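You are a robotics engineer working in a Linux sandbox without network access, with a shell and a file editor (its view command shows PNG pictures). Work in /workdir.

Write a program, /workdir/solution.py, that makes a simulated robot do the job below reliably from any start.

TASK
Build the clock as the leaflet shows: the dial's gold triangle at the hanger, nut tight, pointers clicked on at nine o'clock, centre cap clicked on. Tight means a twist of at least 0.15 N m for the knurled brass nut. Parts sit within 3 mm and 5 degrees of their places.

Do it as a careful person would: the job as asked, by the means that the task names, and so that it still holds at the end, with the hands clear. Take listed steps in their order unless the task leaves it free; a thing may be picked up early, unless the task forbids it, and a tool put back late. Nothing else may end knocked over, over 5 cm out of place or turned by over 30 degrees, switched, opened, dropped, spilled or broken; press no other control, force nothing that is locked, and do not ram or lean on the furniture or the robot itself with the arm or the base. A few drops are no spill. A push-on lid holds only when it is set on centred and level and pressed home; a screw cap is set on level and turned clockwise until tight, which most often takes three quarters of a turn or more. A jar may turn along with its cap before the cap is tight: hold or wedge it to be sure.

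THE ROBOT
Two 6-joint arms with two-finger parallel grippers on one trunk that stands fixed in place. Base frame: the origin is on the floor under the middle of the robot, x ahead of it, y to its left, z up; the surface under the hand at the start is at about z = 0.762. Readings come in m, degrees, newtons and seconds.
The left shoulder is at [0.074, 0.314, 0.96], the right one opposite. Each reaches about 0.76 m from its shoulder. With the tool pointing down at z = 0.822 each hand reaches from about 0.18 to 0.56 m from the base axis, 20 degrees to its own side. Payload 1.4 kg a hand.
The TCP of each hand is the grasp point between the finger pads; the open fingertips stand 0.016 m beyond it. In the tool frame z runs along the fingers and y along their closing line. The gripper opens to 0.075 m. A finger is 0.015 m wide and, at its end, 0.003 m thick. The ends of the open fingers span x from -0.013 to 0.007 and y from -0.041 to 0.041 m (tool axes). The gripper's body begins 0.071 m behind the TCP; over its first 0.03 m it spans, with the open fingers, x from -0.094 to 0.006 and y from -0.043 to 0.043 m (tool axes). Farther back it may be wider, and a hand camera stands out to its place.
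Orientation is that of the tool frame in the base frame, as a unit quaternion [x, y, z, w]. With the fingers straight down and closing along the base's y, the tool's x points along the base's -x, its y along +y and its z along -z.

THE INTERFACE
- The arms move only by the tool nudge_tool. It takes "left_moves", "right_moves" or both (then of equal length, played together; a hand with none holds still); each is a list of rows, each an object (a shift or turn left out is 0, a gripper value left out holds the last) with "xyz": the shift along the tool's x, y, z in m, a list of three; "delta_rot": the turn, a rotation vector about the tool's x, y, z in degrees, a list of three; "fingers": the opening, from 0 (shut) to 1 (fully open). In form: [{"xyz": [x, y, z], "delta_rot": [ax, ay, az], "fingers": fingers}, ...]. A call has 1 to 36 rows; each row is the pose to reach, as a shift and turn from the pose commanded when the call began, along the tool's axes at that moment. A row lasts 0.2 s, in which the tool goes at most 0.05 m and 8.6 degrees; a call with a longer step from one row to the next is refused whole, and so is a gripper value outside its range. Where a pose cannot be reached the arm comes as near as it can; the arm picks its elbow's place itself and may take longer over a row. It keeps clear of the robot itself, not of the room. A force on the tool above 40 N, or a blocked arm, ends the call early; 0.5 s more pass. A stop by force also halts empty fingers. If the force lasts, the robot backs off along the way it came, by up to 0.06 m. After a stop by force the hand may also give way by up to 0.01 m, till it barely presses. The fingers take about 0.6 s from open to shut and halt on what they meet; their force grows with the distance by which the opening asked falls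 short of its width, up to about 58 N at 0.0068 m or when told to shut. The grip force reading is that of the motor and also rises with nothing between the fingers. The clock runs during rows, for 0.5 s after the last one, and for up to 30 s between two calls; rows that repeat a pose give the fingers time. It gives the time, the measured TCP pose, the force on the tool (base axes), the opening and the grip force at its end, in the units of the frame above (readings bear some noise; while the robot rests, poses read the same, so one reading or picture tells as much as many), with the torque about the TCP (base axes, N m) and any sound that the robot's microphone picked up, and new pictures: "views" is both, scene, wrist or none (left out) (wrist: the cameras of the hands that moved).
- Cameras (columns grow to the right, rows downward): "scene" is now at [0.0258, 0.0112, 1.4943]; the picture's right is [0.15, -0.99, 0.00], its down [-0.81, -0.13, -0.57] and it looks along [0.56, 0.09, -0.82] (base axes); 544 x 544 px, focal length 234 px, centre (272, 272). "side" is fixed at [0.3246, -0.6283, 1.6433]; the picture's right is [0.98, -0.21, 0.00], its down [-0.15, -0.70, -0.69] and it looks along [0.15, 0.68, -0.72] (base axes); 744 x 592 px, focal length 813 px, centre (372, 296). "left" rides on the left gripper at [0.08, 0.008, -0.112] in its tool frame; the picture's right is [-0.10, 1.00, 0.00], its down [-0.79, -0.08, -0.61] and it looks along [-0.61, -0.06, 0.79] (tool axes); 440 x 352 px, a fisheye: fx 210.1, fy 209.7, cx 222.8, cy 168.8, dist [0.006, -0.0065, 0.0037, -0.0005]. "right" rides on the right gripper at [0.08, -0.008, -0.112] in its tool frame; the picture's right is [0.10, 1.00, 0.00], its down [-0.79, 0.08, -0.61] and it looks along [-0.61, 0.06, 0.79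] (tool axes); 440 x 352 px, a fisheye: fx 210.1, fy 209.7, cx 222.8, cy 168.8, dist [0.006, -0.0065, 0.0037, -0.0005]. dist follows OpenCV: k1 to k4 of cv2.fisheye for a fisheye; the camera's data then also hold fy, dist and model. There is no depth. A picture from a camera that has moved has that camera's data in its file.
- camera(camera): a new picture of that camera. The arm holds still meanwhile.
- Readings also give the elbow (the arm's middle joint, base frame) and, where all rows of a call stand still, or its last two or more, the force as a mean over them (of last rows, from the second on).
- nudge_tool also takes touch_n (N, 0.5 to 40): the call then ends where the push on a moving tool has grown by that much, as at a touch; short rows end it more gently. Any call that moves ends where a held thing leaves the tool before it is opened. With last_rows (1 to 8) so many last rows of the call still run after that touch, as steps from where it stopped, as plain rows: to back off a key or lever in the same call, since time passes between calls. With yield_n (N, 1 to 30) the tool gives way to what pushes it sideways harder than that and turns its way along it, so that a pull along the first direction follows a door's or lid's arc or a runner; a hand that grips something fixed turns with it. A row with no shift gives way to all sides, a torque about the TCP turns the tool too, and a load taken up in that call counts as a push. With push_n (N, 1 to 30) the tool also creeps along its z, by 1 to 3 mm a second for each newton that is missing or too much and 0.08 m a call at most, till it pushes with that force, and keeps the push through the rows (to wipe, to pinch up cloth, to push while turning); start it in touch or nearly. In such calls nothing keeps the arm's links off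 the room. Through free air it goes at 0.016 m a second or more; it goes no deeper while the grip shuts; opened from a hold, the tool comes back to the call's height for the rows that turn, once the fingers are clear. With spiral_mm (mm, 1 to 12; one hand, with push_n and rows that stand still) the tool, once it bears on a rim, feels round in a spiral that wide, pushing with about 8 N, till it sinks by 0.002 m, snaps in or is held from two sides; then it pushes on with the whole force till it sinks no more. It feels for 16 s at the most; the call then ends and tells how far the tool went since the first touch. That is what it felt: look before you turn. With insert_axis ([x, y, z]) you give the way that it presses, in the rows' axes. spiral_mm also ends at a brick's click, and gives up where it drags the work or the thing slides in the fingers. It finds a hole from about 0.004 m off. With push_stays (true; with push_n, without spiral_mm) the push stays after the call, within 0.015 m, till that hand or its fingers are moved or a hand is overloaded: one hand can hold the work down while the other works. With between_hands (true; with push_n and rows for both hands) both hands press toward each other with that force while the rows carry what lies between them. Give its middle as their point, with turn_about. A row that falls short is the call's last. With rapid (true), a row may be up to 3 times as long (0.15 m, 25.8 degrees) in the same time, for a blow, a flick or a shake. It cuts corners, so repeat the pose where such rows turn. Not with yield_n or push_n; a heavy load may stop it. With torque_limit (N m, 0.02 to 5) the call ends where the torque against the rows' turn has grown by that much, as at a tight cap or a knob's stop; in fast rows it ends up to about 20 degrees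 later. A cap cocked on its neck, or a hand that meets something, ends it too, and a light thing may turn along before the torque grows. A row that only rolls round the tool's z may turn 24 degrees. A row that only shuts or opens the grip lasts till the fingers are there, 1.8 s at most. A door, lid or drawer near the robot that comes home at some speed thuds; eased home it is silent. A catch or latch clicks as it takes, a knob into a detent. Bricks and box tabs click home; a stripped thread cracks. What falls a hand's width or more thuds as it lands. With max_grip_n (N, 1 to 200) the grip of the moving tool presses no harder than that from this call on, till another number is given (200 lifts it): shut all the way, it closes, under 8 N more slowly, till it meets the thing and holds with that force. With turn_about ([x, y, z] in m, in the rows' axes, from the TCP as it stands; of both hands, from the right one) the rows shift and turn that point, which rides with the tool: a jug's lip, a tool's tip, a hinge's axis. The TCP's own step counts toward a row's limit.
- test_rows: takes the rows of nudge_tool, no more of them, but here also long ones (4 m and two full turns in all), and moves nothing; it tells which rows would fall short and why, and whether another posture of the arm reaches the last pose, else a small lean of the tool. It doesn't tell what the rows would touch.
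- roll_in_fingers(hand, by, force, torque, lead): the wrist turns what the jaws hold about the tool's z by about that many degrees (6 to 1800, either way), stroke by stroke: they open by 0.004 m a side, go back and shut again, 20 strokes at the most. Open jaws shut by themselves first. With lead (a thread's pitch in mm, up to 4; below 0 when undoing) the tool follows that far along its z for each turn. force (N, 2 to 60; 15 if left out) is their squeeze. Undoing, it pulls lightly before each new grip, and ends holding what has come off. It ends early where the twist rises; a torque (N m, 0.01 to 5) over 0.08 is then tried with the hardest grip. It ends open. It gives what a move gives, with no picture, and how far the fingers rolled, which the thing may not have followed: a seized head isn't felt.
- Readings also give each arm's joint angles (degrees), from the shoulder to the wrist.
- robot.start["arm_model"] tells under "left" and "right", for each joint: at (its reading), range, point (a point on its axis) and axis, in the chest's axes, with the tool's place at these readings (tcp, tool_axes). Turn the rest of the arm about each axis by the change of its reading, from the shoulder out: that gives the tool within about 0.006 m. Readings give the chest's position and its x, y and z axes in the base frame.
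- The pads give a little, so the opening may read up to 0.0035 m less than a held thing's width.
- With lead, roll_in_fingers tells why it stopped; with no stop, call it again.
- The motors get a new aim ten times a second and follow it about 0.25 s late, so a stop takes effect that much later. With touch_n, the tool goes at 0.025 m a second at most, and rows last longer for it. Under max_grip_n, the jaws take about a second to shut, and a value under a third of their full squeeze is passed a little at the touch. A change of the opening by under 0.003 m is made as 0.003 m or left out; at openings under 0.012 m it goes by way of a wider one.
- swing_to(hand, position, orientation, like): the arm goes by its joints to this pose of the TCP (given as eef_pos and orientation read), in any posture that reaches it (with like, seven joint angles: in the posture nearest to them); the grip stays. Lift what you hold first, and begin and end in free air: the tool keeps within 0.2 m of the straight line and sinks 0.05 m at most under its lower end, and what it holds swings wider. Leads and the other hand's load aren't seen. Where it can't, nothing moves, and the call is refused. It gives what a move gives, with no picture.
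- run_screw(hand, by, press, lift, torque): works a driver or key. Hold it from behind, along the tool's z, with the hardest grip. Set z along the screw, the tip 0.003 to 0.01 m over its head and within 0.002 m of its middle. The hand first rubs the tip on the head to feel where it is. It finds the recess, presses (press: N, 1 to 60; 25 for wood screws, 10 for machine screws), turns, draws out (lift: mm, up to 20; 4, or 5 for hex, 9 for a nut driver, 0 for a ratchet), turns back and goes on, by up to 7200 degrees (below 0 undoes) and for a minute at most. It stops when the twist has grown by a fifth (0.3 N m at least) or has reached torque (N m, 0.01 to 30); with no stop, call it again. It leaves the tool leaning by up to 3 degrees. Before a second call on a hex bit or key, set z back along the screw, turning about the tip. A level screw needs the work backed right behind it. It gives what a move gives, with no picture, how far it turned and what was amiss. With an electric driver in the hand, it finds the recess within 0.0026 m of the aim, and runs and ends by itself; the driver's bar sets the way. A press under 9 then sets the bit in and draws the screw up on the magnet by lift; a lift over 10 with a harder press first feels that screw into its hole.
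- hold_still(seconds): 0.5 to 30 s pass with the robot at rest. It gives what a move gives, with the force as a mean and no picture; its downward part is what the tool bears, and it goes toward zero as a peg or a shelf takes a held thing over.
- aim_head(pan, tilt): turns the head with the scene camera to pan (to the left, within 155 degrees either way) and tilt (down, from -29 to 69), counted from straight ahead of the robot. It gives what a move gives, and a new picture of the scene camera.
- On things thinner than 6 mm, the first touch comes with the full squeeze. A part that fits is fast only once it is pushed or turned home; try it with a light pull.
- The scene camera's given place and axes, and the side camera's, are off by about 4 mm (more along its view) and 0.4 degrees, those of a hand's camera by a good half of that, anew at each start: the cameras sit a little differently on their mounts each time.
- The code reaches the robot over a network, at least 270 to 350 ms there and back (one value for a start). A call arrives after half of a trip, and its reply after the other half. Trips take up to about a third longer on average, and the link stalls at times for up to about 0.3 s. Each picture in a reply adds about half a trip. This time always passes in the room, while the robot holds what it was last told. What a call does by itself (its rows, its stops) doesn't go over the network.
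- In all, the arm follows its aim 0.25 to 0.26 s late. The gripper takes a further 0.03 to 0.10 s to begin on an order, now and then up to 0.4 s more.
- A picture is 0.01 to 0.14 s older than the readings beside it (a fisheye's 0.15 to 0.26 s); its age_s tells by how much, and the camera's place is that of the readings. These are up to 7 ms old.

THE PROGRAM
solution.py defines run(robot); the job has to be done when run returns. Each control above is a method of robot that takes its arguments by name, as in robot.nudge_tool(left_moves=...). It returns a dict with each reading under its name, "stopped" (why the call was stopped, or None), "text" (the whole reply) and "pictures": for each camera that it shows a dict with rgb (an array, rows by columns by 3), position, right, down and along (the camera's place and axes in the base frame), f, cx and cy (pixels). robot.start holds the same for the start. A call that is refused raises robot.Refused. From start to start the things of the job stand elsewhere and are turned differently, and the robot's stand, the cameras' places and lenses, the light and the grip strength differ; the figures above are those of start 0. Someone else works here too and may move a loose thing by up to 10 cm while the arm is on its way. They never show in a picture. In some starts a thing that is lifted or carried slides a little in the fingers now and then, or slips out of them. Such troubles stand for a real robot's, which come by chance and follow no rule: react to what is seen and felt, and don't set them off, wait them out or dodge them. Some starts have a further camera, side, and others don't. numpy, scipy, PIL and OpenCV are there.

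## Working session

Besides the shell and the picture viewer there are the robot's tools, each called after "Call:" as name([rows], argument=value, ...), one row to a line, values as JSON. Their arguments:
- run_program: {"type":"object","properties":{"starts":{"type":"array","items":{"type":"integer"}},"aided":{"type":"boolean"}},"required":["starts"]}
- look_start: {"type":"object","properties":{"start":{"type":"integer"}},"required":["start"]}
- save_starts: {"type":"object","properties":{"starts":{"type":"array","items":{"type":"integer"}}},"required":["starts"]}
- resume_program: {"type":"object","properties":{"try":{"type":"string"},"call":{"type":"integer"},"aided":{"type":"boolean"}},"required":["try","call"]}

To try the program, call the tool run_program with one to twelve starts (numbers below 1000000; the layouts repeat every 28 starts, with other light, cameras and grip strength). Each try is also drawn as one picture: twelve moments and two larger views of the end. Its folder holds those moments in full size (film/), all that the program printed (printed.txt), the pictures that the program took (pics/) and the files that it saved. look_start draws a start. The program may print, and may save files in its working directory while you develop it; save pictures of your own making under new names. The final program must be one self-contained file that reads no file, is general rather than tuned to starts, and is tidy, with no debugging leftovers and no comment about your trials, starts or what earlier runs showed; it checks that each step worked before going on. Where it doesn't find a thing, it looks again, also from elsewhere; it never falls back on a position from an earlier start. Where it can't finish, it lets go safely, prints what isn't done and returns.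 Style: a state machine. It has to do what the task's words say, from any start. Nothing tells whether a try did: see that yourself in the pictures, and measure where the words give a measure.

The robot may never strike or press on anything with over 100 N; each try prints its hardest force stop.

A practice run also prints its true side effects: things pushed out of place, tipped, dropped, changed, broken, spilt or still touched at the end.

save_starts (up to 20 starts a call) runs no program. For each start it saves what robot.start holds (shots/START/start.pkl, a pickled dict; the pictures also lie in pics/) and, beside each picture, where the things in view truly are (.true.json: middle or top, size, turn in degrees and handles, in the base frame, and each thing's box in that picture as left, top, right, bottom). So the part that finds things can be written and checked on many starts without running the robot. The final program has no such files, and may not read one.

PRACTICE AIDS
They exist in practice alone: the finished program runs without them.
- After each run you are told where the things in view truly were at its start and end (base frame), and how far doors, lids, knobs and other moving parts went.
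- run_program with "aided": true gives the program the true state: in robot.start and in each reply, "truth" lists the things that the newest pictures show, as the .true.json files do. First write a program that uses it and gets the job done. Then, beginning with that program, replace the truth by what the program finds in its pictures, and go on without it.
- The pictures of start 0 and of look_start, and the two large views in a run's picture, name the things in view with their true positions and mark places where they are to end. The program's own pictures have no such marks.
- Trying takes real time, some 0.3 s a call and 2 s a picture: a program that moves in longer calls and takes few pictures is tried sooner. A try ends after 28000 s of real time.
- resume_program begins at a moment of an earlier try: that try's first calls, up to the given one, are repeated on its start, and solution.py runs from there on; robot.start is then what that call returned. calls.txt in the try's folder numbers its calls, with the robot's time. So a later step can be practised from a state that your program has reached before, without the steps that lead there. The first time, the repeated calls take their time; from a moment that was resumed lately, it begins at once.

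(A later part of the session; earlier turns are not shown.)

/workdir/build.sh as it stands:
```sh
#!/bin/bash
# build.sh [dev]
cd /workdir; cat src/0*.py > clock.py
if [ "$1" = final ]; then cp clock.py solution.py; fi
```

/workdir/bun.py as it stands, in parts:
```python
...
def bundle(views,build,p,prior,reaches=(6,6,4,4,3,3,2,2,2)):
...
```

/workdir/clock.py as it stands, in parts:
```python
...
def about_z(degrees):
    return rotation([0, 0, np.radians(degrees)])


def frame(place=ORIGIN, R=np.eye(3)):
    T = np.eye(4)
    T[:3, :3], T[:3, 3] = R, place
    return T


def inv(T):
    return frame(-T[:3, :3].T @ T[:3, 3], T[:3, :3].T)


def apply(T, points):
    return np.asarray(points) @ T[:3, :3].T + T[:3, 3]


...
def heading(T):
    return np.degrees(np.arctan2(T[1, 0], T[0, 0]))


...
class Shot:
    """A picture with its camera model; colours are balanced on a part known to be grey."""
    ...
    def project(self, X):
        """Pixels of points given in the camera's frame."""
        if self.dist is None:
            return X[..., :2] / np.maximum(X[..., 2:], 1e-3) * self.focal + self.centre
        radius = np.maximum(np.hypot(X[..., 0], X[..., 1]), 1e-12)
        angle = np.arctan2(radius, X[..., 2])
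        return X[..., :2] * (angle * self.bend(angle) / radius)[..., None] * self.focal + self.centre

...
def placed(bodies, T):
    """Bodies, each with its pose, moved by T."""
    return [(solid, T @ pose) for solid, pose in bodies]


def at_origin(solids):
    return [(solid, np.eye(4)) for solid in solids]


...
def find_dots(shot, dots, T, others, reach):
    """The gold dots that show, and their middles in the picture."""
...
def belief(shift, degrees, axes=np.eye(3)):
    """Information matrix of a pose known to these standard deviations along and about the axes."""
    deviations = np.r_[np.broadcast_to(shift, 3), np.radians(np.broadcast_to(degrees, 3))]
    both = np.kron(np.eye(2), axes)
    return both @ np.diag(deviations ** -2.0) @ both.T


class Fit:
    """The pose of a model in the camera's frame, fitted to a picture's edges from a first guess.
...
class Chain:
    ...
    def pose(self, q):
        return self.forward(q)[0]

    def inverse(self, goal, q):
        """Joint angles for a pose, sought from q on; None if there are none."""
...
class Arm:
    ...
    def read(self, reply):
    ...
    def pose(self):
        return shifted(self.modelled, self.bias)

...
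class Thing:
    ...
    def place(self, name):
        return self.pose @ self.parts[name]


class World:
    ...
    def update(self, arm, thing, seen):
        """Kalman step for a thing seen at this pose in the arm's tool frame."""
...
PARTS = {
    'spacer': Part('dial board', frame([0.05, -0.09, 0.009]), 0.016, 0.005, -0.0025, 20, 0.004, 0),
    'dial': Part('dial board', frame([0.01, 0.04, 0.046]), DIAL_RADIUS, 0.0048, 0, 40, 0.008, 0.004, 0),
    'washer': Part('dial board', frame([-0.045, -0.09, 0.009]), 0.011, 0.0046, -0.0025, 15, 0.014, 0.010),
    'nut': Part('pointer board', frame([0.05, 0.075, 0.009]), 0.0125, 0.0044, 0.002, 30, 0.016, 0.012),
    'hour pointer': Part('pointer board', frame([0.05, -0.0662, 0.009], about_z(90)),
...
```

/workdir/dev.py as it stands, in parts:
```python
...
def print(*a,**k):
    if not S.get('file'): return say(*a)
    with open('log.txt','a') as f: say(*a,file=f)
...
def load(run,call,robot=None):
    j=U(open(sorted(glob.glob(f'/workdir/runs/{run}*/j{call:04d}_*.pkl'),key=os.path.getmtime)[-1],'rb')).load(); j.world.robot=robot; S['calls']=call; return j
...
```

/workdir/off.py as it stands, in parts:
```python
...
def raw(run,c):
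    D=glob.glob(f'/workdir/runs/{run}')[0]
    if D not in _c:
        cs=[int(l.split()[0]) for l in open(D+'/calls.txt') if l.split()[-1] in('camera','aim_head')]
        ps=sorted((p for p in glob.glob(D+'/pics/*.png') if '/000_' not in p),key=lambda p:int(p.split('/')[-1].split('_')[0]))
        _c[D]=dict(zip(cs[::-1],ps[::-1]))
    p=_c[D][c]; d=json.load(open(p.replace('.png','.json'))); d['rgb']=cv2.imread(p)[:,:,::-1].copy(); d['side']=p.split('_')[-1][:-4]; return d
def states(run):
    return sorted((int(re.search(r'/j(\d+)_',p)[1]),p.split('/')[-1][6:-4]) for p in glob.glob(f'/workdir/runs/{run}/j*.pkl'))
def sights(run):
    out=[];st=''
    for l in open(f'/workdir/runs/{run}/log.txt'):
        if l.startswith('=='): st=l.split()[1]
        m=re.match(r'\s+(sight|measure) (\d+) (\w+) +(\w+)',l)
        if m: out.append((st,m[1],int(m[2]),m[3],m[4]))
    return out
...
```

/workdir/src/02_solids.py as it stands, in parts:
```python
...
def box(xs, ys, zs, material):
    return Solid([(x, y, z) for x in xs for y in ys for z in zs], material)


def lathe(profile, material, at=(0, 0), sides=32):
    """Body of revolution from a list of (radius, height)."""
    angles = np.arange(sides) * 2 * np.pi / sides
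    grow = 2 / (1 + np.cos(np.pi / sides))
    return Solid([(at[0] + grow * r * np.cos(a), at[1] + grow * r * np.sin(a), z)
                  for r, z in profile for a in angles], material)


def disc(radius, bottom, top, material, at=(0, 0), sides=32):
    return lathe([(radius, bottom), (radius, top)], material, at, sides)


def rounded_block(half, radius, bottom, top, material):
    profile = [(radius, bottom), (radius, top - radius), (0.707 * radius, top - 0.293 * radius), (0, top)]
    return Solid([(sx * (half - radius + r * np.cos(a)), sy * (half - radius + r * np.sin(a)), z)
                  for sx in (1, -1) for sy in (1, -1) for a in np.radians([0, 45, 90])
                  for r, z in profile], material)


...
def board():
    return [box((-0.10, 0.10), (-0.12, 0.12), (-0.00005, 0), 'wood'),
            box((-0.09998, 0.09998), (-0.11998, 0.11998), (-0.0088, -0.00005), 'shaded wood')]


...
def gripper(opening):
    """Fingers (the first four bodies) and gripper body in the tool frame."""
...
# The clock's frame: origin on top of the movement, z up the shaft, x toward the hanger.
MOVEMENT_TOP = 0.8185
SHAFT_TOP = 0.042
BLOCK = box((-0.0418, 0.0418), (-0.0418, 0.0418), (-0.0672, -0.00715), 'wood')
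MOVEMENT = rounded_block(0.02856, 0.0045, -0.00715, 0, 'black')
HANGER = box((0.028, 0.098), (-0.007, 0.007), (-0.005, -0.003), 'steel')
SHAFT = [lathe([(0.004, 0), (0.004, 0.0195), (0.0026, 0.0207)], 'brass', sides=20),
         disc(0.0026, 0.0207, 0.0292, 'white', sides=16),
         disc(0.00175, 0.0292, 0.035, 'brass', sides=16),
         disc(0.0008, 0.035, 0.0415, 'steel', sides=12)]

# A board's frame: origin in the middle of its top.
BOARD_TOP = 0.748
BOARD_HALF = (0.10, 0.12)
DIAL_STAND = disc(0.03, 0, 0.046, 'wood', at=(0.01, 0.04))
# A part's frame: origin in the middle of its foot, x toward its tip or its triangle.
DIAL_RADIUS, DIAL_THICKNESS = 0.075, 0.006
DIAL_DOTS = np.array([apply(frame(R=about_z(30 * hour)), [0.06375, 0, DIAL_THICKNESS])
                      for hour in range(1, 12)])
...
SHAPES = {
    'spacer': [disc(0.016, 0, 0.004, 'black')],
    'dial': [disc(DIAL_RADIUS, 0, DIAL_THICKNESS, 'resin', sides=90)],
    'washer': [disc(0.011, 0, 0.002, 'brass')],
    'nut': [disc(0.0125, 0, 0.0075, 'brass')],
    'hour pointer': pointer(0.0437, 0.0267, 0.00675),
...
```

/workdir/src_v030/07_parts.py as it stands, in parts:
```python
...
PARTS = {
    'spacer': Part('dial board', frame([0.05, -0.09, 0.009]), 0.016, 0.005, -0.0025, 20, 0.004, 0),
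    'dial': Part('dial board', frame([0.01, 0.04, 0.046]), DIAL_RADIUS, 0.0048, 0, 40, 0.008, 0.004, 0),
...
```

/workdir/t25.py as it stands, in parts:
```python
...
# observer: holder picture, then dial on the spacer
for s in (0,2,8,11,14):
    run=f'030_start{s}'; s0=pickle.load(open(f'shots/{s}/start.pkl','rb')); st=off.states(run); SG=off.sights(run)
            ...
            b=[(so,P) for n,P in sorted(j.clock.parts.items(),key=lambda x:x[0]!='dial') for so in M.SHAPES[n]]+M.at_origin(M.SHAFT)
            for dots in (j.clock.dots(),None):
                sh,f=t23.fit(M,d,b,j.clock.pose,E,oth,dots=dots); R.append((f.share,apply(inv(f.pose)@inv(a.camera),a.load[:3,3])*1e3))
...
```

View /workdir/v/m.png

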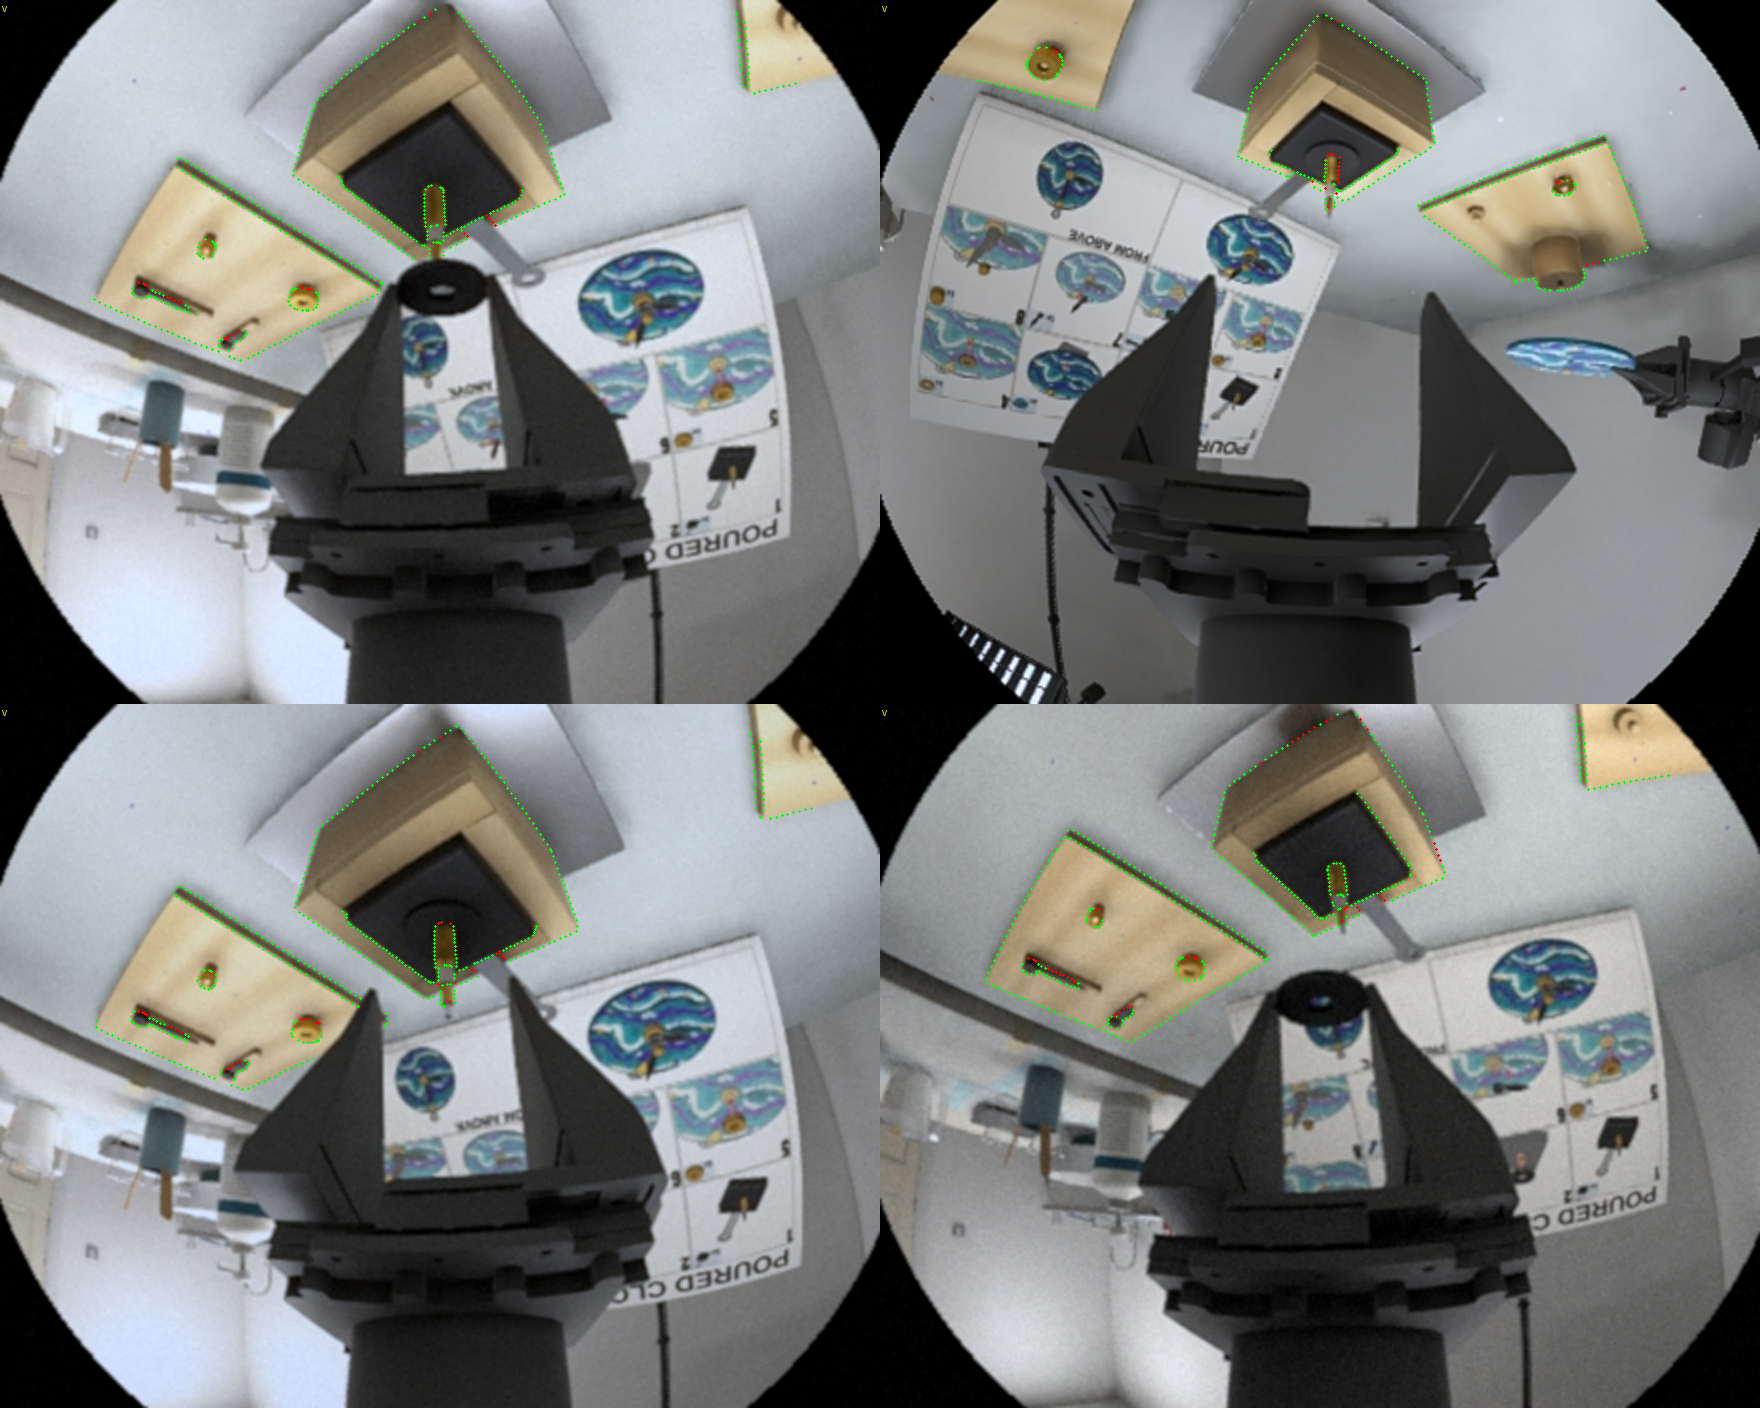

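```bash
cd /workdir && python3 - <<'E'
p='src/02_solids.py'; s=open(p).read()
a=s.index("MOVEMENT_TOP = "); b=s.index("# A board's frame")
s=s[:a]+"""MOVEMENT_TOP = 0.818
SHAFT_TOP = 0.042
BLOCK = box((-0.0422, 0.0422), (-0.0422, 0.0422), (-0.0675, -0.0075), 'wood')
MOVEMENT = rounded_block(0.0287, 0.0042, -0.0075, -0.0003, 'black')
HANGER = box((0.028, 0.098), (-0.007, 0.007), (-0.005, -0.003), 'steel')
SHAFT = [lathe([(0.0039, 0), (0.0039, 0.0198), (0.0029, 0.021)], 'brass', sides=20),
         disc(0.0029, 0.021, 0.029, 'white', sides=16),
         disc(0.0023, 0.029, 0.035, 'brass', sides=16),
         disc(0.0009, 0.035, 0.0415, 'steel', sides=12)]

"""+s[b:]
open(p,'w').write(s)
E
./build.sh; cat > t27.py <<'E'
import off,t23,sys,re,clock030 as O
from dev import *
LAY=np.load('v/layout.npy'); all_=[]
for s in (0,2,3,8,11,14,22):
    run=f'030_start{s}'; SG=off.sights(run); log=open(f'runs/{run}/log.txt').read()
    c1=[c for a,k,c,x,y in SG if a=='watch_dial'][-1]; j=load(run,c1); a=j.world.right; E=a.pose@a.camera
    oth=placed(at_origin(gripper(.075)),inv(a.camera)); b=at_origin([BLOCK,MOVEMENT,HANGER]+SHAFT+SHAPES['spacer'])
    d1=off.raw(run,c1); sh,f=t23.fit(C,d1,b,j.clock.pose,E,oth,start=inv(E)@j.clock.pose); o=f'{s} {f.share:.2f}'
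    ms=[m for m in re.finditer(r'measure (\d+) dial.*? at \[(.*?)\] hd (\S+).*\n.*?\[(.*?)\]',log)]
    for m in ms[:3]:
        d=off.raw(run,int(m[1])); H=inv(Shot(d).pose)@Shot(d1).pose@f.pose; at=np.array(m[2].split(),float)/1e3; tr=np.array(m[4].split(),float)-[530,LAY[s,1]*1e3,821]
        g0=H@frame(at,about_z(float(m[3]))); sh2=Shot(d); bd=at_origin(SHAPES['dial']); ot=oth+placed(b,H)
        g=Fit(sh2,bd,g0,ot,belief(.01,5),reaches=(8,6,4,3,2)); g=Fit(sh2,bd,g.pose,ot,belief(.005,3),reaches=(5,3,2,2),dots=DIAL_DOTS)
        e=(inv(H)@g.pose)[:3,3]*1e3-tr; all_.append(e); o+=f' | {g.share:.2f} {e} old {at*1e3-tr}'
    print(o)
print(np.mean(all_,0),np.std(all_,0))
E
timeout 550 python3 t27.py
```

```text
0 0.89 | 0.72 [ 0.9  1.6 -2.6] old [ 1.   0.9 -2.6] | 0.72 [ 0.3  2.2 -2.5] old [ 0.3  1.3 -2.5] | 0.63 [ 0.8  1.4 -1.7] old [ 1.   0.7 -1.1]
2 0.91 | 0.79 [ 1.4  0.7 -2.6] old [ 1.9  0.9 -2.6] | 0.79 [ 1.1  1.5 -2.6] old [ 1.5  1.8 -2.5] | 0.69 [ 0.3  1.1 -1.2] old [ 1.5  1.5 -2.1]
3 0.90 | 0.82 [ 0.3  1.5 -2.3] old [ 1.7  2.2 -1.2] | 0.70 [ 0.7  1.7 -2.3] old [ 1.8  2.2 -0.6] | 0.65 [ 1.8  1.3 -1.7] old [ 2.7  2.  -0.4]
8 0.88 | 0.81 [ 0.   0.9 -2.1] old [ 0.4  0.4 -2. ] | 0.77 [ 0.4  1.1 -1.9] old [ 0.8  0.7 -1.4] | 0.58 [ 1.4  1.6 -2.5] old [ 1.8  1.2 -2. ]
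11 0.90 | 0.82 [ 0.2  1.1 -2.7] old [ 0.5  1.2 -2.4] | 0.78 [ 1.   1.  -2.5] old [ 1.5  1.2 -2.2] | 0.74 [ 0.6  0.8 -2.1] old [ 0.8  0.8 -1.7]
14 0.87 | 0.71 [ 0.8  1.8 -1.1] old [ 1.1  2.1 -0.9] | 0.75 [ 0.8  1.6 -0.6] old [ 0.9  2.  -0.7] | 0.76 [ 0.7  1.4 -1.4] old [ 0.9  1.9 -1.3]
22 0.91 | 0.81 [ 0.7  1.1 -1.8] old [ 1.7  1.8 -1.6] | 0.76 [ 1.2  1.3 -2.3] old [ 1.9  2.1 -1.5] | 0.77 [ 0.4  1.  -2.1] old [ 1.   1.6 -1.5]
[ 0.7  1.3 -2. ] [0.4 0.3 0.6]
```

```bash
cd /workdir && python3 - <<'E'
p='src/02_solids.py'; s=open(p).read()
a=s.index("BLOCK = "); b=s.index("# A board's frame")
s=s[:a]+"""BLOCK = box((-0.0422, 0.0422), (-0.0422, 0.0422), (-0.067, -0.007), 'wood')
MOVEMENT = rounded_block(0.0287, 0.0042, -0.007, 0.0002, 'black')
HANGER = box((0.028, 0.098), (-0.007, 0.007), (-0.005, -0.003), 'steel')
SHAFT = [lathe([(0.0039, 0), (0.0039, 0.0203), (0.0029, 0.0215)], 'brass', sides=20),
         disc(0.0029, 0.0215, 0.0295, 'white', sides=16),
         disc(0.0023, 0.0295, 0.0355, 'brass', sides=16),
         disc(0.0009, 0.0355, 0.042, 'steel', sides=12)]

"""+s[b:]
open(p,'w').write(s)
E
./build.sh; cat > t28.py <<'E'
import off,t23,bun,sys
from dev import *
from functools import lru_cache
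LAY=np.load('v/layout.npy'); views=[]
for s in (0,2,8,14):
    run=f'030_start{s}'; s0=pickle.load(open(f'shots/{s}/start.pkl','rb')); st=off.states(run); L=LAY[s]; SG=off.sights(run)
    DB=frame([L[2]-.5303,L[3]-.0005,.7485-.818],about_z(L[4])); PB=frame([L[5]-.5303,L[6]-.0005,.7485-.818],about_z(L[7]))
    cs=[(a,c) for a,k,c,x,y in SG if k=='sight' and a in('thread_washer','thread_nut','thread_hour','thread_minute','release_washer','release_hour')]
    for state,c in cs:
        d=off.raw(run,c); j=load(run,next((k for k,_ in st if k>=c),st[-1][0])); jb=load(run,[k for k,_ in st if k<c][-1]); a,E=t23.eye(j,d,s0); ab=jb.world.left if a.side=='left' else jb.world.right
        held=state.startswith('thread'); op=round(ab.opening,4) if held else 2*PARTS[ab.part].radius+.014
        oth=placed(at_origin(gripper(op))+([(so,ab.load) for so in SHAPES[ab.part]] if held else []),inv(a.camera))
        fixed=at_origin([BLOCK])
        for n,B in(('dial board',DB),('pointer board',PB)):
            b=jb.world.things[n]; fixed+=placed([(so,P) for k,P in b.parts.items() for so in SHAPES[k]]+at_origin(board()+([DIAL_STAND] if n[0]=='d' else [])),B)
        T=j.world.hanger.pose; D=inv(T)@j.clock.place('dial'); D[:3,3]=[0,0,.004]
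        sh,f=t23.fit(C,d,[(SHAPES['dial'][0],D)]+fixed,T,E,oth)
        views.append(dict(shot=sh,pose=f.pose,others=lambda T,o=oth:o,fixed=fixed,id=(s,c),g=f'{s}'+('a' if state[-4:] in('sher','_nut') else 'b'),hd=heading(D)))
dial=lru_cache(None)(lambda R0,R1,z0,z1:lathe([(R0,z0),(R1,z1)],'resin',sides=60))
p=dict(R0=.075,R1=.075,z0=.004,z1=.010); K=list(p); p.update({g+a:0 for g in {v['g'] for v in views} for a in 'xy'})
def build(p,v): return [(dial(*[p[k] for k in K]),frame([p[v['g']+'x'],p[v['g']+'y'],0]))]+v['fixed']
print(len(views)); p=bun.bundle(views,build,p,{k:.002 if k in K else .0008 for k in p},reaches=(3,2,2,2,2))
res=[]
for v in views:
    sh=v['shot']; D=v['pose']@frame([p[v['g']+'x'],p[v['g']+'y'],.004],about_z(v['hd'])); dots,px=find_dots(sh,DIAL_DOTS,D,v['others'](0),2)
    if len(dots)<8: continue
    from scipy.optimize import least_squares
    def f(x): return (sh.project(apply(D,(dots*[1+x[0]/63.75,1+x[0]/63.75,1]+[0,0,x[1]/1e3])@about_z(x[2]).T))-px).ravel()
    r=least_squares(f,[0,0,0],loss='soft_l1',f_scale=.3); res.append(np.r_[r.x[:2],np.abs(r.fun).mean()])
np.set_printoptions(precision=2); print(len(res),'dots dr,dz,resid',np.mean(res,0),np.std(res,0))
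E
timeout 570 python3 t28.py | cut -c1-330
```

```text
42
3 0.822 R0 75.0 R1 75.1 z0 4.3 z1 9.6 14bx 1.0 14by -0.5 0bx 0.3 0by -0.7 8ax -0.0 8ay -0.7 14ax 0.7 14ay -0.2 0ax 0.9 0ay -0.6 2bx 0.7 2by -0.3 2ax 0.8 2ay -0.4
2 0.848 R0 75.0 R1 75.2 z0 4.2 z1 9.5 14bx 1.0 14by -0.5 0bx 0.3 0by -0.8 8ax -0.1 8ay -0.8 14ax 0.8 14ay -0.2 0ax 1.0 0ay -0.7 2bx 0.8 2by -0.2 2ax 1.0 2ay -0.4
2 0.850 R0 74.9 R1 75.2 z0 4.2 z1 9.4 14bx 1.0 14by -0.5 0bx 0.3 0by -0.8 8ax -0.2 8ay -0.8 14ax 0.9 14ay -0.2 0ax 1.1 0ay -0.8 2bx 0.8 2by -0.3 2ax 1.0 2ay -0.4
2 0.852 R0 74.9 R1 75.2 z0 4.1 z1 9.4 14bx 1.0 14by -0.5 0bx 0.3 0by -0.8 8ax -0.2 8ay -0.8 14ax 0.9 14ay -0.2 0ax 1.1 0ay -0.8 2bx 0.8 2by -0.3 2ax 1.0 2ay -0.4
2 0.853 R0 74.9 R1 75.1 z0 4.1 z1 9.4 14bx 1.0 14by -0.5 0bx 0.3 0by -0.8 8ax -0.2 8ay -0.8 14ax 0.9 14ay -0.2 0ax 1.2 0ay -0.9 2bx 0.8 2by -0.3 2ax 1.0 2ay -0.4
sd R0 0.11 R1 0.11 z0 0.41 z1 0.21 14bx 0.63 14by 0.41 0bx 0.70 0by 0.57 8ax 0.58 8ay 0.31 14ax 0.45 14ay 0.29 0ax 0.40 0ay 0.27 2bx 0.46 2by 0.37 2ax 0.40 2ay 0.27
41 dots dr,dz,resid [-0.56 -0.5   0.14] [0.09 0.26 0.08]
```

```bash
cd /workdir && python3 - <<'E'
p='src/02_solids.py'; s=open(p).read()
s=s.replace("DIAL_RADIUS, DIAL_THICKNESS = 0.075, 0.006","DIAL_RADIUS, DIAL_THICKNESS = 0.075, 0.0056").replace("[0.06375, 0, DIAL_THICKNESS]","[0.0632, 0, DIAL_THICKNESS]").replace("BOARD_TOP = 0.748","BOARD_TOP = 0.7485")
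open(p,'w').write(s)
p='src/07_parts.py'; s=open(p).read()
s=s.replace(", 0.009]",", 0.0087]"); open(p,'w').write(s)
E
./build.sh; timeout 280 python3 t27.py | tail -3; sed -i 's/^for s in (0,2,8,11,14):/for s in ():/; s/for dots in (j.clock.dots(),None):/for dots in (apply(j.clock.parts["dial"],M.DIAL_DOTS),None):/' t25.py; timeout 280 python3 t25.py
```

```text
14 0.87 | 0.73 [0.2 1.1 0.3] old [ 1.1  2.1 -0.9] | 0.74 [0.1 1.1 0.6] old [ 0.9  2.  -0.7] | 0.74 [ 0.1  0.8 -0.2] old [ 0.9  1.9 -1.3]
22 0.89 | 0.80 [-0.1  0.3 -0.6] old [ 1.7  1.8 -1.6] | 0.78 [ 0.3  0.5 -0.7] old [ 1.9  2.1 -1.5] | 0.78 [-0.5  0.2 -0.6] old [ 1.   1.6 -1.5]
[ 0.   0.7 -0.6] [0.4 0.3 0.5]
0 thread_washer 0.73 [0. 0. 0.] 0.74 [-0.4  0.1 -0.8] 0.74 [ 0.7 -0.3 -1. ] 0.71 [ 0.8 -0.2 -1.2]
0 thread_nut 0.76 [0. 0. 0.] 0.75 [ 0.3  0.1 -0.2] 0.80 [ 0.5  0.6 -0.8] 0.78 [ 0.6  0.6 -0.7]
0 thread_hour 0.83 [0. 0. 0.] 0.81 [ 0.2  0.1 -0.1] 0.83 [ 0.5  0.7 -0.8] 0.81 [ 0.4  0.6 -0.5]
2 thread_washer 0.73 [0. 0. 0.] 0.77 [-0.1  0.3 -0.7] 0.73 [ 0.6 -0.5 -1.1] 0.74 [ 0.4 -0.2 -1.4]
2 thread_nut 0.79 [0. 0. 0.] 0.79 [ 0.1 -0.2 -0.4] 0.75 [ 0.7  0.5 -1.1] 0.77 [ 0.9  0.  -1.1]
2 thread_hour 0.83 [0. 0. 0.] 0.79 [ 0.3  0.1 -0.4] 0.77 [ 0.6  0.6 -1. ] 0.67 [-1.1 -0.  -0.2]
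2 thread_minute 0.80 [0. 0. 0.] 0.79 [ 0.1  0.1 -0.3] 0.81 [ 0.8  0.5 -1. ] 0.80 [ 0.8  0.5 -0.7]
2 thread_cap 0.70 [0. 0. 0.] 0.71 [-0.1 -0.3 -0.7] 0.66 [ 0.7  0.6 -1. ] 0.70 [ 0.8  0.2 -1.2]
14 thread_washer 0.77 [0. 0. 0.] 0.78 [-0.5  0.1 -0.6] 0.75 [ 0.7 -0.4 -1.1] 0.78 [ 0.3 -0.2 -1.4]
14 thread_nut 0.75 [0. 0. 0.] 0.72 [ 0.5  0.1 -0.4] 0.73 [ 0.7  0.6 -1.1] 0.77 [ 1.   0.3 -1. ]
14 thread_hour 0.79 [0. 0. 0.] 0.77 [ 0.4  0.1 -0.5] 0.80 [ 0.5  0.7 -1. ] 0.76 [ 0.7  0.5 -1. ]
14 thread_minute 0.88 [0. 0. 0.] 0.87 [ 0.4  0.1 -0.3] 0.87 [ 0.7  0.6 -0.9] 0.85 [ 0.7  0.5 -0.8]
14 thread_cap 0.88 [0. 0. 0.] 0.86 [ 0.2  0.  -0.3] 0.84 [ 0.5  0.7 -0.8] 0.84 [ 0.5  0.6 -0.7]
```

```bash
cd /workdir && for s in 0 2 14; do echo S$s; awk '/== tighten/,/== fetch_hour/' runs/030_start$s/log.txt | grep "stroke\|  dial\|sweep\|STOP\|measure.* nut" | sed 's/tri.*| T//; s/ m -.*//; s/ w .*//; s/  */ /g' | awk '/dial/{d=$0; next} {print $0, "<<", d}' | cut -c1-190 | (head -3; echo; tail -11); done
```

```text
S0
 sweep left [ 28. 32.7 -72.3] << 
 sweep left [ 28. 32.7 -72.3] <<  dial -0.5 d -91.0 0 [530. 160. 825.] n -84.0 0 [530. 160. 838.]
 stroke 340 torque 0.00 -> 0.07 F [-3.5 -0.3 1.5] grip 16.2 turn -104 open 24.2 <<  dial -1.1 d -91.0 0 [530. 160. 825.] n -84.0 0 [530. 160. 838.]

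S2
 sweep left [ 36. 18.5 -86.5] << 
 sweep left [ 36. 18.5 -86.5] <<  dial 0.1 d -90.0 0 [530. 10. 825.] n -82.0 0 [530. 10. 838.]
 stroke 388 torque -0.02 -> 0.08 F [-4.2 1.7 2.2] grip 16.2 turn -105 open 23.7 <<  dial -0.0 d -90.0 0 [530. 10. 825.] n -82.0 0 [530. 10. 838.]

S14
 sweep left [ 28. 16.9 -83.1] << 
 sweep left [ 28. 16.9 -83.1] <<  dial -0.0 d -91.0 0 [530. 60. 825.] n -77.0 0 [530. 60. 838.]
 stroke 348 torque 0.01 -> 0.06 F [-4.3 1.1 1.4] grip 14.6 turn -99 open 24.0 <<  dial -0.9 d -91.0 0 [530. 60. 825.] n -77.0 0 [530. 60. 838.]
```

```bash
cd /workdir && for s in 0 2 14; do echo S$s; awk '/== tighten/,/== fetch_hour/' runs/030_start$s/log.txt | grep "stroke\|  dial\|STOP\|measure.* nut" | sed 's/tri.*| T//; s/ m -.*//; s/ w .*//; s/  */ /g; s/torque //' | awk '/dial/{d=$0; next} {print $0, "<<", d}' | cut -c1-190 > v/o.txt; sed -n '4p;8p' v/o.txt; tail -8 v/o.txt; done
```

```text
S0
 stroke 369 0.03 -> 0.04 F [-3.2 -0.1 0.9] grip 16.3 turn -104 open 23.8 <<  dial -1.7 d -91.0 0 [530. 160. 825.] n -37.0 0 [530. 160. 837.]
 stroke 413 0.02 -> 0.03 F [-5.2 0.9 1.7] grip 15.9 turn -105 open 23.8 <<  dial -1.7 d -92.0 0 [530. 160. 825.] n -95.0 0 [530. 160. 836.]
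 stroke 517 -0.03 -> 0.05 F [-3.6 0.9 0.8] grip 17.2 turn -104 open 24.2 <<  dial -2.9 d -93.0 0 [530. 160. 825.] n -57.0 0 [530. 160. 834.]
 stroke 526 -0.02 -> 0.06 F [-2.9 0.6 0.4] grip 16.8 turn -104 open 23.8 <<  dial -2.9 d -93.0 0 [530. 160. 825.] n -161.0 0 [530. 160. 834.]
 stroke 535 -0.02 -> 0.06 F [-2.8 1. 1.8] grip 16.0 turn -104 open 24.2 <<  dial -2.9 d -93.0 0 [530. 160. 825.] n 95.0 0 [530. 160. 834.]
 stroke 544 -0.02 -> 0.18 F [-1.8 -0.9 2. ] grip 16.8 turn -104 open 23.8 <<  dial -3.3 d -93.0 0 [530. 160. 825.] n -9.0 0 [530. 160. 834.]
 STOP 555 stopped in row 20 (left hand): the held thing left the tool; the commanded pose is now the measured one <<  dial -3.7 d -93.0 0 [530. 160. 825.] n -75.0 0 [530. 160. 833.]
 stroke 555 0.01 -> 0.05 F [-0.4 -1.4 0.4] grip 0.2 turn -78 open 11.7 <<  dial -3.7 d -93.0 0 [530. 160. 825.] n -75.0 0 [530. 160. 833.]
 stroke 570 0.00 -> 0.24 F [-1.8 -0.5 -0.9] grip 18.0 turn -104 open 23.8 <<  dial -2.9 d -93.0 0 [530. 160. 825.] n -74.0 0 [530. 160. 833.]
 measure 575 nut 0.94 n35 d [-0.1 -0.1 -0.2 -0. -0.1 1.2] at [-0.1 -0.1 11.8] hd 1.2 sl 0.1 <<  dial -3.4 d -93.0 0 [530. 160. 825.] n -77.0 0 [530. 160. 833.]
S2
 stroke 431 -0.03 -> 0.05 F [-3.8 1.1 1.3] grip 17.1 turn -104 open 24.0 <<  dial -1.1 d -91.0 0 [530. 10. 825.] n -38.0 0 [530. 10. 837.]
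 stroke 477 0.03 -> 0.07 F [-2.9 1.1 0.4] grip 15.7 turn -105 open 23.4 <<  dial -1.0 d -91.0 0 [530. 10. 825.] n -90.0 0 [530. 10. 836.]
 stroke 593 -0.03 -> 0.03 F [-3.4 1.3 2.6] grip 16.2 turn -105 open 23.7 <<  dial -1.0 d -91.0 0 [530. 10. 825.] n -54.0 0 [530. 10. 834.]
 stroke 612 0.03 -> 0.06 F [-3.6 2.4 0.9] grip 17.2 turn -104 open 24.0 <<  dial -1.0 d -91.0 0 [530. 10. 825.] n -159.0 0 [530. 10. 834.]
 stroke 621 -0.02 -> 0.07 F [-2.4 0.7 1.2] grip 16.3 turn -104 open 23.7 <<  dial -0.9 d -91.0 0 [530. 10. 825.] n 98.0 0 [530. 10. 834.]
 stroke 630 0.00 -> 0.16 F [-2.5 1.6 1.3] grip 14.7 turn -105 open 23.7 <<  dial -1.0 d -91.0 0 [530. 10. 825.] n -8.0 0 [530. 10. 834.]
 stroke 641 -0.02 -> 0.13 F [-3.1 1.3 1.3] grip 14.0 turn -105 open 23.7 <<  dial -1.9 d -92.0 0 [530. 10. 825.] n -72.0 0 [530. 10. 833.]
 stroke 650 -0.01 -> 0.21 F [-4.2 2.3 1.3] grip 20.1 turn -103 open 24.0 <<  dial -1.9 d -92.0 0 [530. 10. 825.] n -74.0 0 [530. 10. 833.]
 stroke 663 0.00 -> 0.16 F [-2.6 1.7 0.7] grip 19.2 turn -104 open 24.0 <<  dial -1.5 d -92.0 0 [530. 10. 825.] n -144.0 0 [530. 10. 833.]
 measure 668 nut 0.88 n33 d [-0.1 -0.1 0.1 0.1 -0. -5. ] at [-0.1 -0.1 12.1] hd -5.0 sl 0.1 <<  dial -2.0 d -92.0 0 [530. 10. 825.] n -145.0 0 [530. 10. 833.]
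S14
 stroke 387 0.02 -> 0.07 F [-3.9 1. 1.6] grip 14.9 turn -100 open 24.0 <<  dial -1.7 d -91.0 0 [530. 60. 825.] n -10.0 0 [530. 60. 837.]
 stroke 431 -0.03 -> 0.05 F [-3.8 0.9 1.1] grip 14.8 turn -99 open 24.0 <<  dial -2.3 d -92.0 0 [530. 60. 825.] n -40.0 0 [530. 60. 837.]
 stroke 598 -0.01 -> 0.06 F [-3.6 1.3 2. ] grip 15.3 turn -99 open 23.5 <<  dial -5.0 d -95.0 0 [531. 60. 825.] n 121.0 0 [530. 60. 834.]
 stroke 607 -0.03 -> 0.22 F [-4.6 1.4 1.3] grip 14.8 turn -99 open 23.8 <<  dial -5.0 d -95.0 0 [531. 60. 825.] n 22.0 0 [530. 60. 834.]
 stroke 618 0.00 -> 0.22 F [-3.8 0.3 2.1] grip 16.6 turn -99 open 24.0 <<  dial -5.9 d -96.0 0 [530. 60. 825.] n -64.0 0 [530. 60. 833.]
 STOP 629 stopped in row 16 (left hand): the held thing left the tool; the commanded pose is now the measured one <<  dial -5.3 d -95.0 0 [531. 60. 825.] n -93.0 0 [530. 60. 833.]
 stroke 629 -0.05 -> 0.05 F [-2.1 0.6 0.8] grip 46.2 turn -62 open 0.0 <<  dial -5.3 d -95.0 0 [531. 60. 825.] n -93.0 0 [530. 60. 833.]
 stroke 652 -0.01 -> 0.18 F [-3.2 0.2 0.4] grip 14.9 turn -99 open 23.5 <<  dial -5.1 d -95.0 0 [530. 60. 825.] n -93.0 0 [530. 60. 833.]
 stroke 661 0.03 -> 0.09 F [-4.1 3.2 1.4] grip 15.1 turn -99 open 23.5 <<  dial -5.6 d -95.0 0 [530. 60. 825.] n -94.0 0 [530. 60. 833.]
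 measure 666 nut 0.83 n35 d [-0.1 -0.1 -0.2 0.1 -0. -2.3] at [-0.1 -0.1 11.8] hd -2.3 sl 0.1 <<  dial -5.2 d -95.0 0 [531. 60. 825.] n -132.0 0 [530. 60. 833.]
```

```bash
cd /workdir
for s in 0 2 14; do grep -A1 "lowered hour\|lowered min\|measure.* pointer" runs/030_start$s/log.txt | grep "lowered\|T .*pointer" | sed 's/  */ /g' | cut -c1-75 | awk -v s=$s '{print s, $0}' | grep -v "\[... *-"; done; python3 - <<'E'
import off,cv2,numpy as np
ims=[]
for c in (780,800,840,846,850,853):
    d=off.raw('030_start2',c); im=d['rgb'][60:220,140:300]; ims.append(cv2.resize(im,None,fx=3.5,fy=3.5,interpolation=cv2.INTER_CUBIC))
cv2.imwrite('v/m.png',np.vstack([np.hstack(ims[:3]),np.hstack(ims[3:])])[:,:,::-1])
E
```

```text
0  T hour pointer [ 579. -174. 789.] yaw -93.0 tilt 0 [0.786, 0.793]
0  T hour pointer [533. 173. 892.] yaw -91.0 tilt 1 [0.888, 0.896]
0  T hour pointer [531. 177. 863.] yaw -91.0 tilt 1 [0.86, 0.867]
0  lowered hour pointer 14 [-0.2 -0.6 23.6] hd 91.7 q [45.3 62.9 43.8 25. 89.
0  T hour pointer [530. 178. 843.] yaw -91.0 tilt 0 [0.839, 0.846]
2  T hour pointer [ 601. -302. 783.] yaw -91.0 tilt 0 [0.78, 0.787]
2  T hour pointer [533. 29. 892.] yaw -90.0 tilt 0 [0.888, 0.896]
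2  T hour pointer [530. 27. 868.] yaw -91.0 tilt 1 [0.864, 0.872]
2  lowered hour pointer 18 [-0.4 -0.4 23.3] hd 90.4 q [ 32.6 57. 48. 47.9 83.
2  T hour pointer [530. 28. 843.] yaw -91.0 tilt 0 [0.839, 0.846]
2  T nute pointer [ 509. -284. 790.] yaw -90.0 tilt 0 [0.787, 0.794]
2  T nute pointer [558. 7. 892.] yaw -91.0 tilt 1 [0.888, 0.896]
2  T nute pointer [558. 8. 863.] yaw -92.0 tilt 0 [0.86, 0.867]
2  lowered minute pointer 30 [-0.2 0. 31.7] hd 1.8 q [33.7 53.7 53.2 43.5 90.
2  T nute pointer [558. 13. 851.] yaw -84.0 tilt 0 [0.847, 0.854]
14  T hour pointer [ 591. -281. 784.] yaw -87.0 tilt 1 [0.78, 0.788]
14  T hour pointer [534. 76. 896.] yaw -92.0 tilt 1 [0.893, 0.9]
14  T hour pointer [532. 77. 866.] yaw -92.0 tilt 1 [0.862, 0.87]
14  lowered hour pointer 15 [-0.3 -0.4 23.7] hd 93.1 q [37.2 57.2 47.6 40.8 84
14  T hour pointer [531. 78. 843.] yaw -92.0 tilt 0 [0.839, 0.846]
14  T nute pointer [ 505. -270. 790.] yaw -87.0 tilt 0 [0.787, 0.794]
14  T nute pointer [559. 57. 897.] yaw -93.0 tilt 0 [0.893, 0.9]
14  T nute pointer [558. 58. 864.] yaw -92.0 tilt 1 [0.86, 0.868]
14  lowered minute pointer 37 [-0.1 -0.5 31.5] hd 3.5 q [37.7 53.4 54.2 35.5 8
14  T nute pointer [558. 60. 851.] yaw -91.0 tilt 0 [0.847, 0.854]
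```

View /workdir/v/m.png

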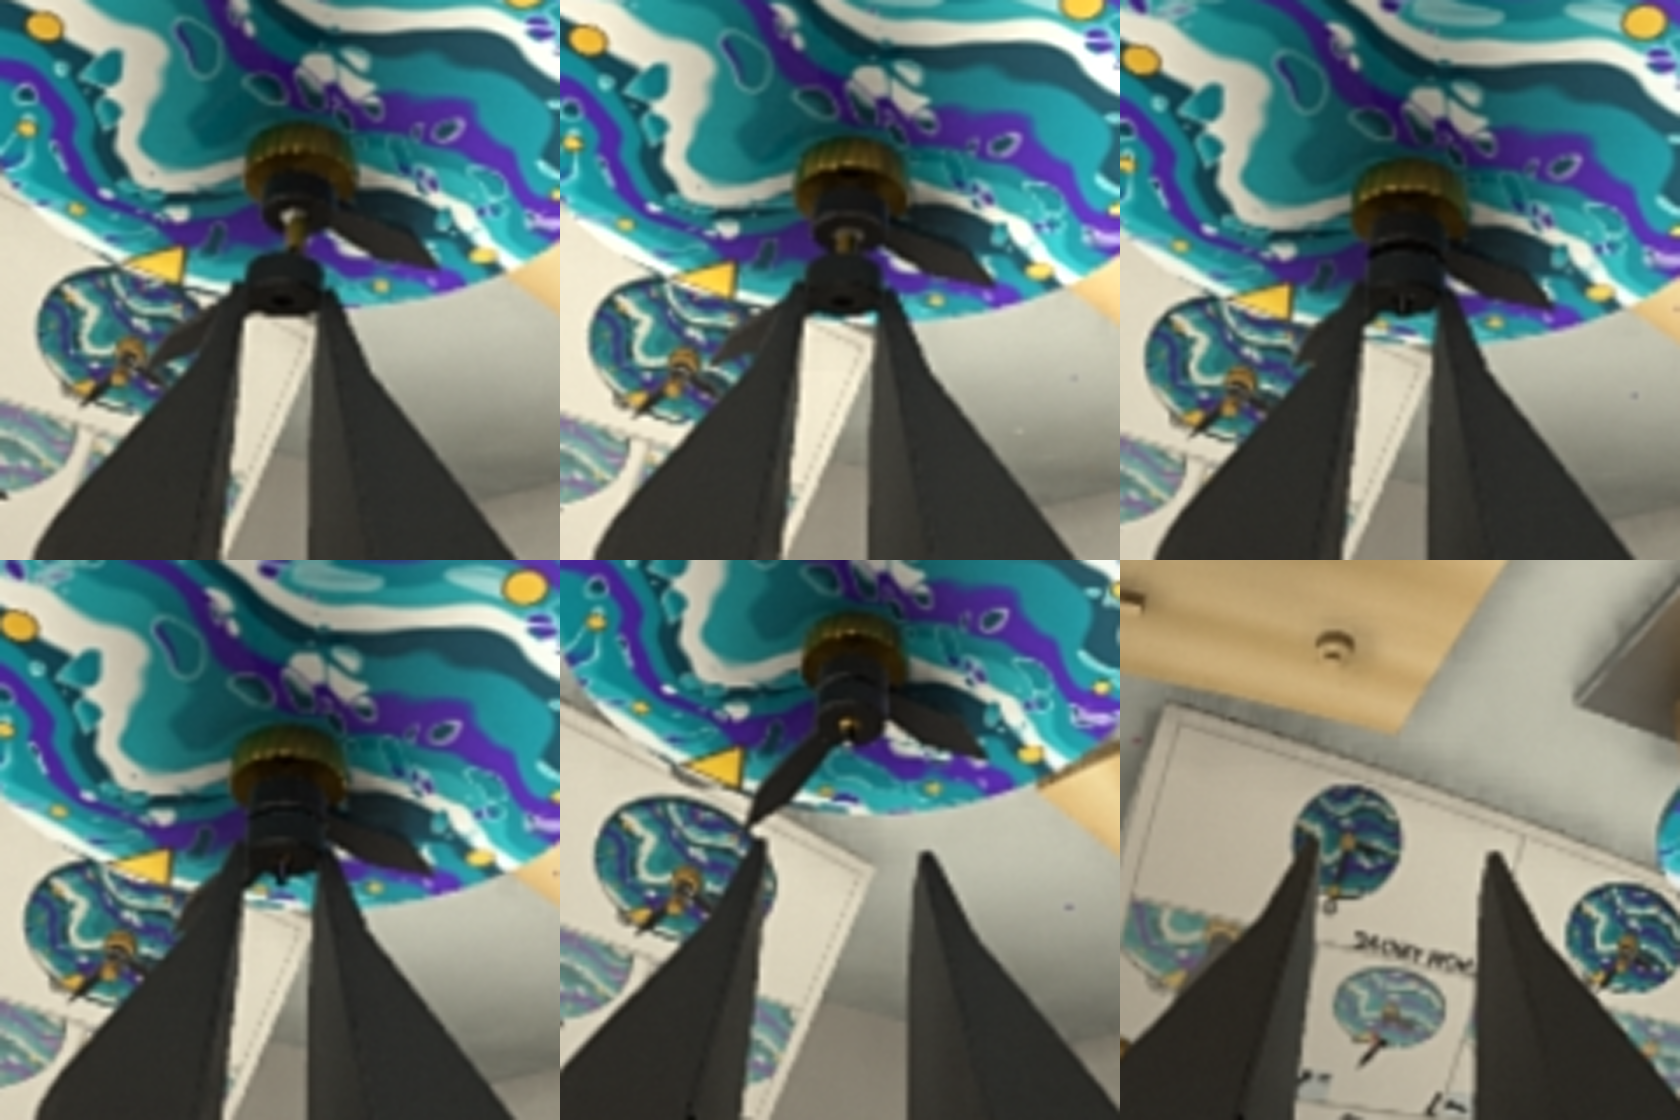

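```bash
cd /workdir && grep "   + " runs/030_start11/log.txt | head -3 | cut -c1-330; ls runs/030_start0/film | tail -4; python3 - <<'E'
import off,cv2,numpy as np,dev
from dev import *
import t23
s0=pickle.load(open('shots/0/start.pkl','rb')); j=load('030_start0',635); a=j.world.right
nom=inv(frame(s0['right_eef_pos'],Rotation.from_quat(s0['right_orientation']).as_matrix()))@Shot(s0['pictures']['right']).pose
ims=[]
for c in (642,644,646,648,650,652,654,656,658,664,694):
    d=off.raw('030_start0',c); tool=Shot(d).pose@inv(nom); q=a.chain.inverse(tool,np.array([15,29,136,-34,71,-16.])); print(c,np.round(q,2).tolist(),np.array(d['position'])*1e3)
    if c in(644,694): ims.append(cv2.resize(d['rgb'],None,fx=1.6,fy=1.6,interpolation=cv2.INTER_CUBIC))
cv2.imwrite('v/m.png',np.hstack(ims)[:,:,::-1]); print(a.band,a.centre)
E
```

```text
   + 149 left hand out of reach, approached as far as the arm can row 1 (row 1: the arm would meet the other arm; short by 0.022 m and 7.0 degrees)
   + 151 left hand out of reach, approached as far as the arm can row 1 (row 1: the arm would meet the other arm; short by 0.012 m and 6.0 degrees)
   + 153 left hand out of reach, approached as far as the arm can row 1 (row 1: the arm would meet the other arm; short by 0.014 m and 8.0 degrees)
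08_671s.png
09_787s.png
10_975s.png
11_1101s.png
642 [15.51, 24.66, 135.51, -28.39, 72.42, -15.72] [ 350.6 -243.6  809.9]
644 [15.54, 27.63, 135.93, -32.03, 72.49, -15.69] [ 350.9 -243.4  796.1]
646 [15.41, 28.48, 135.95, -32.14, 72.36, -15.81] [ 349.  -244.7  792. ]
648 [15.15, 28.02, 135.99, -32.08, 72.41, -15.78] [ 350.1 -245.8  794.1]
650 [15.27, 27.95, 135.94, -31.7, 72.38, -15.84] [ 349.4 -245.4  794.4]
652 [15.34, 27.95, 135.97, -31.67, 72.36, -15.84] [ 349.1 -245.1  794.3]
654 [15.47, 28.31, 136.09, -31.96, 72.43, -15.78] [ 347.9 -244.7  792.4]
656 [15.54, 27.62, 136.11, -31.87, 72.45, -15.75] [ 349.3 -243.9  795.6]
658 [15.52, 28.22, 136.15, -32.05, 72.41, -15.8] [ 348.  -244.4  792.7]
664 [15.35, 27.85, 136.32, -32.1, 72.42, -15.81] [ 348.3 -245.3  794.1]
694 [14.9, 27.55, 136.6, -30.98, 72.37, -15.87] [ 344.3 -248.8  794.3]
[0.4 1.6 0.7 0.9 0.9 0.7] [ 0.1 -0.6  0.2 -0.5 -0.1  0.2]
```

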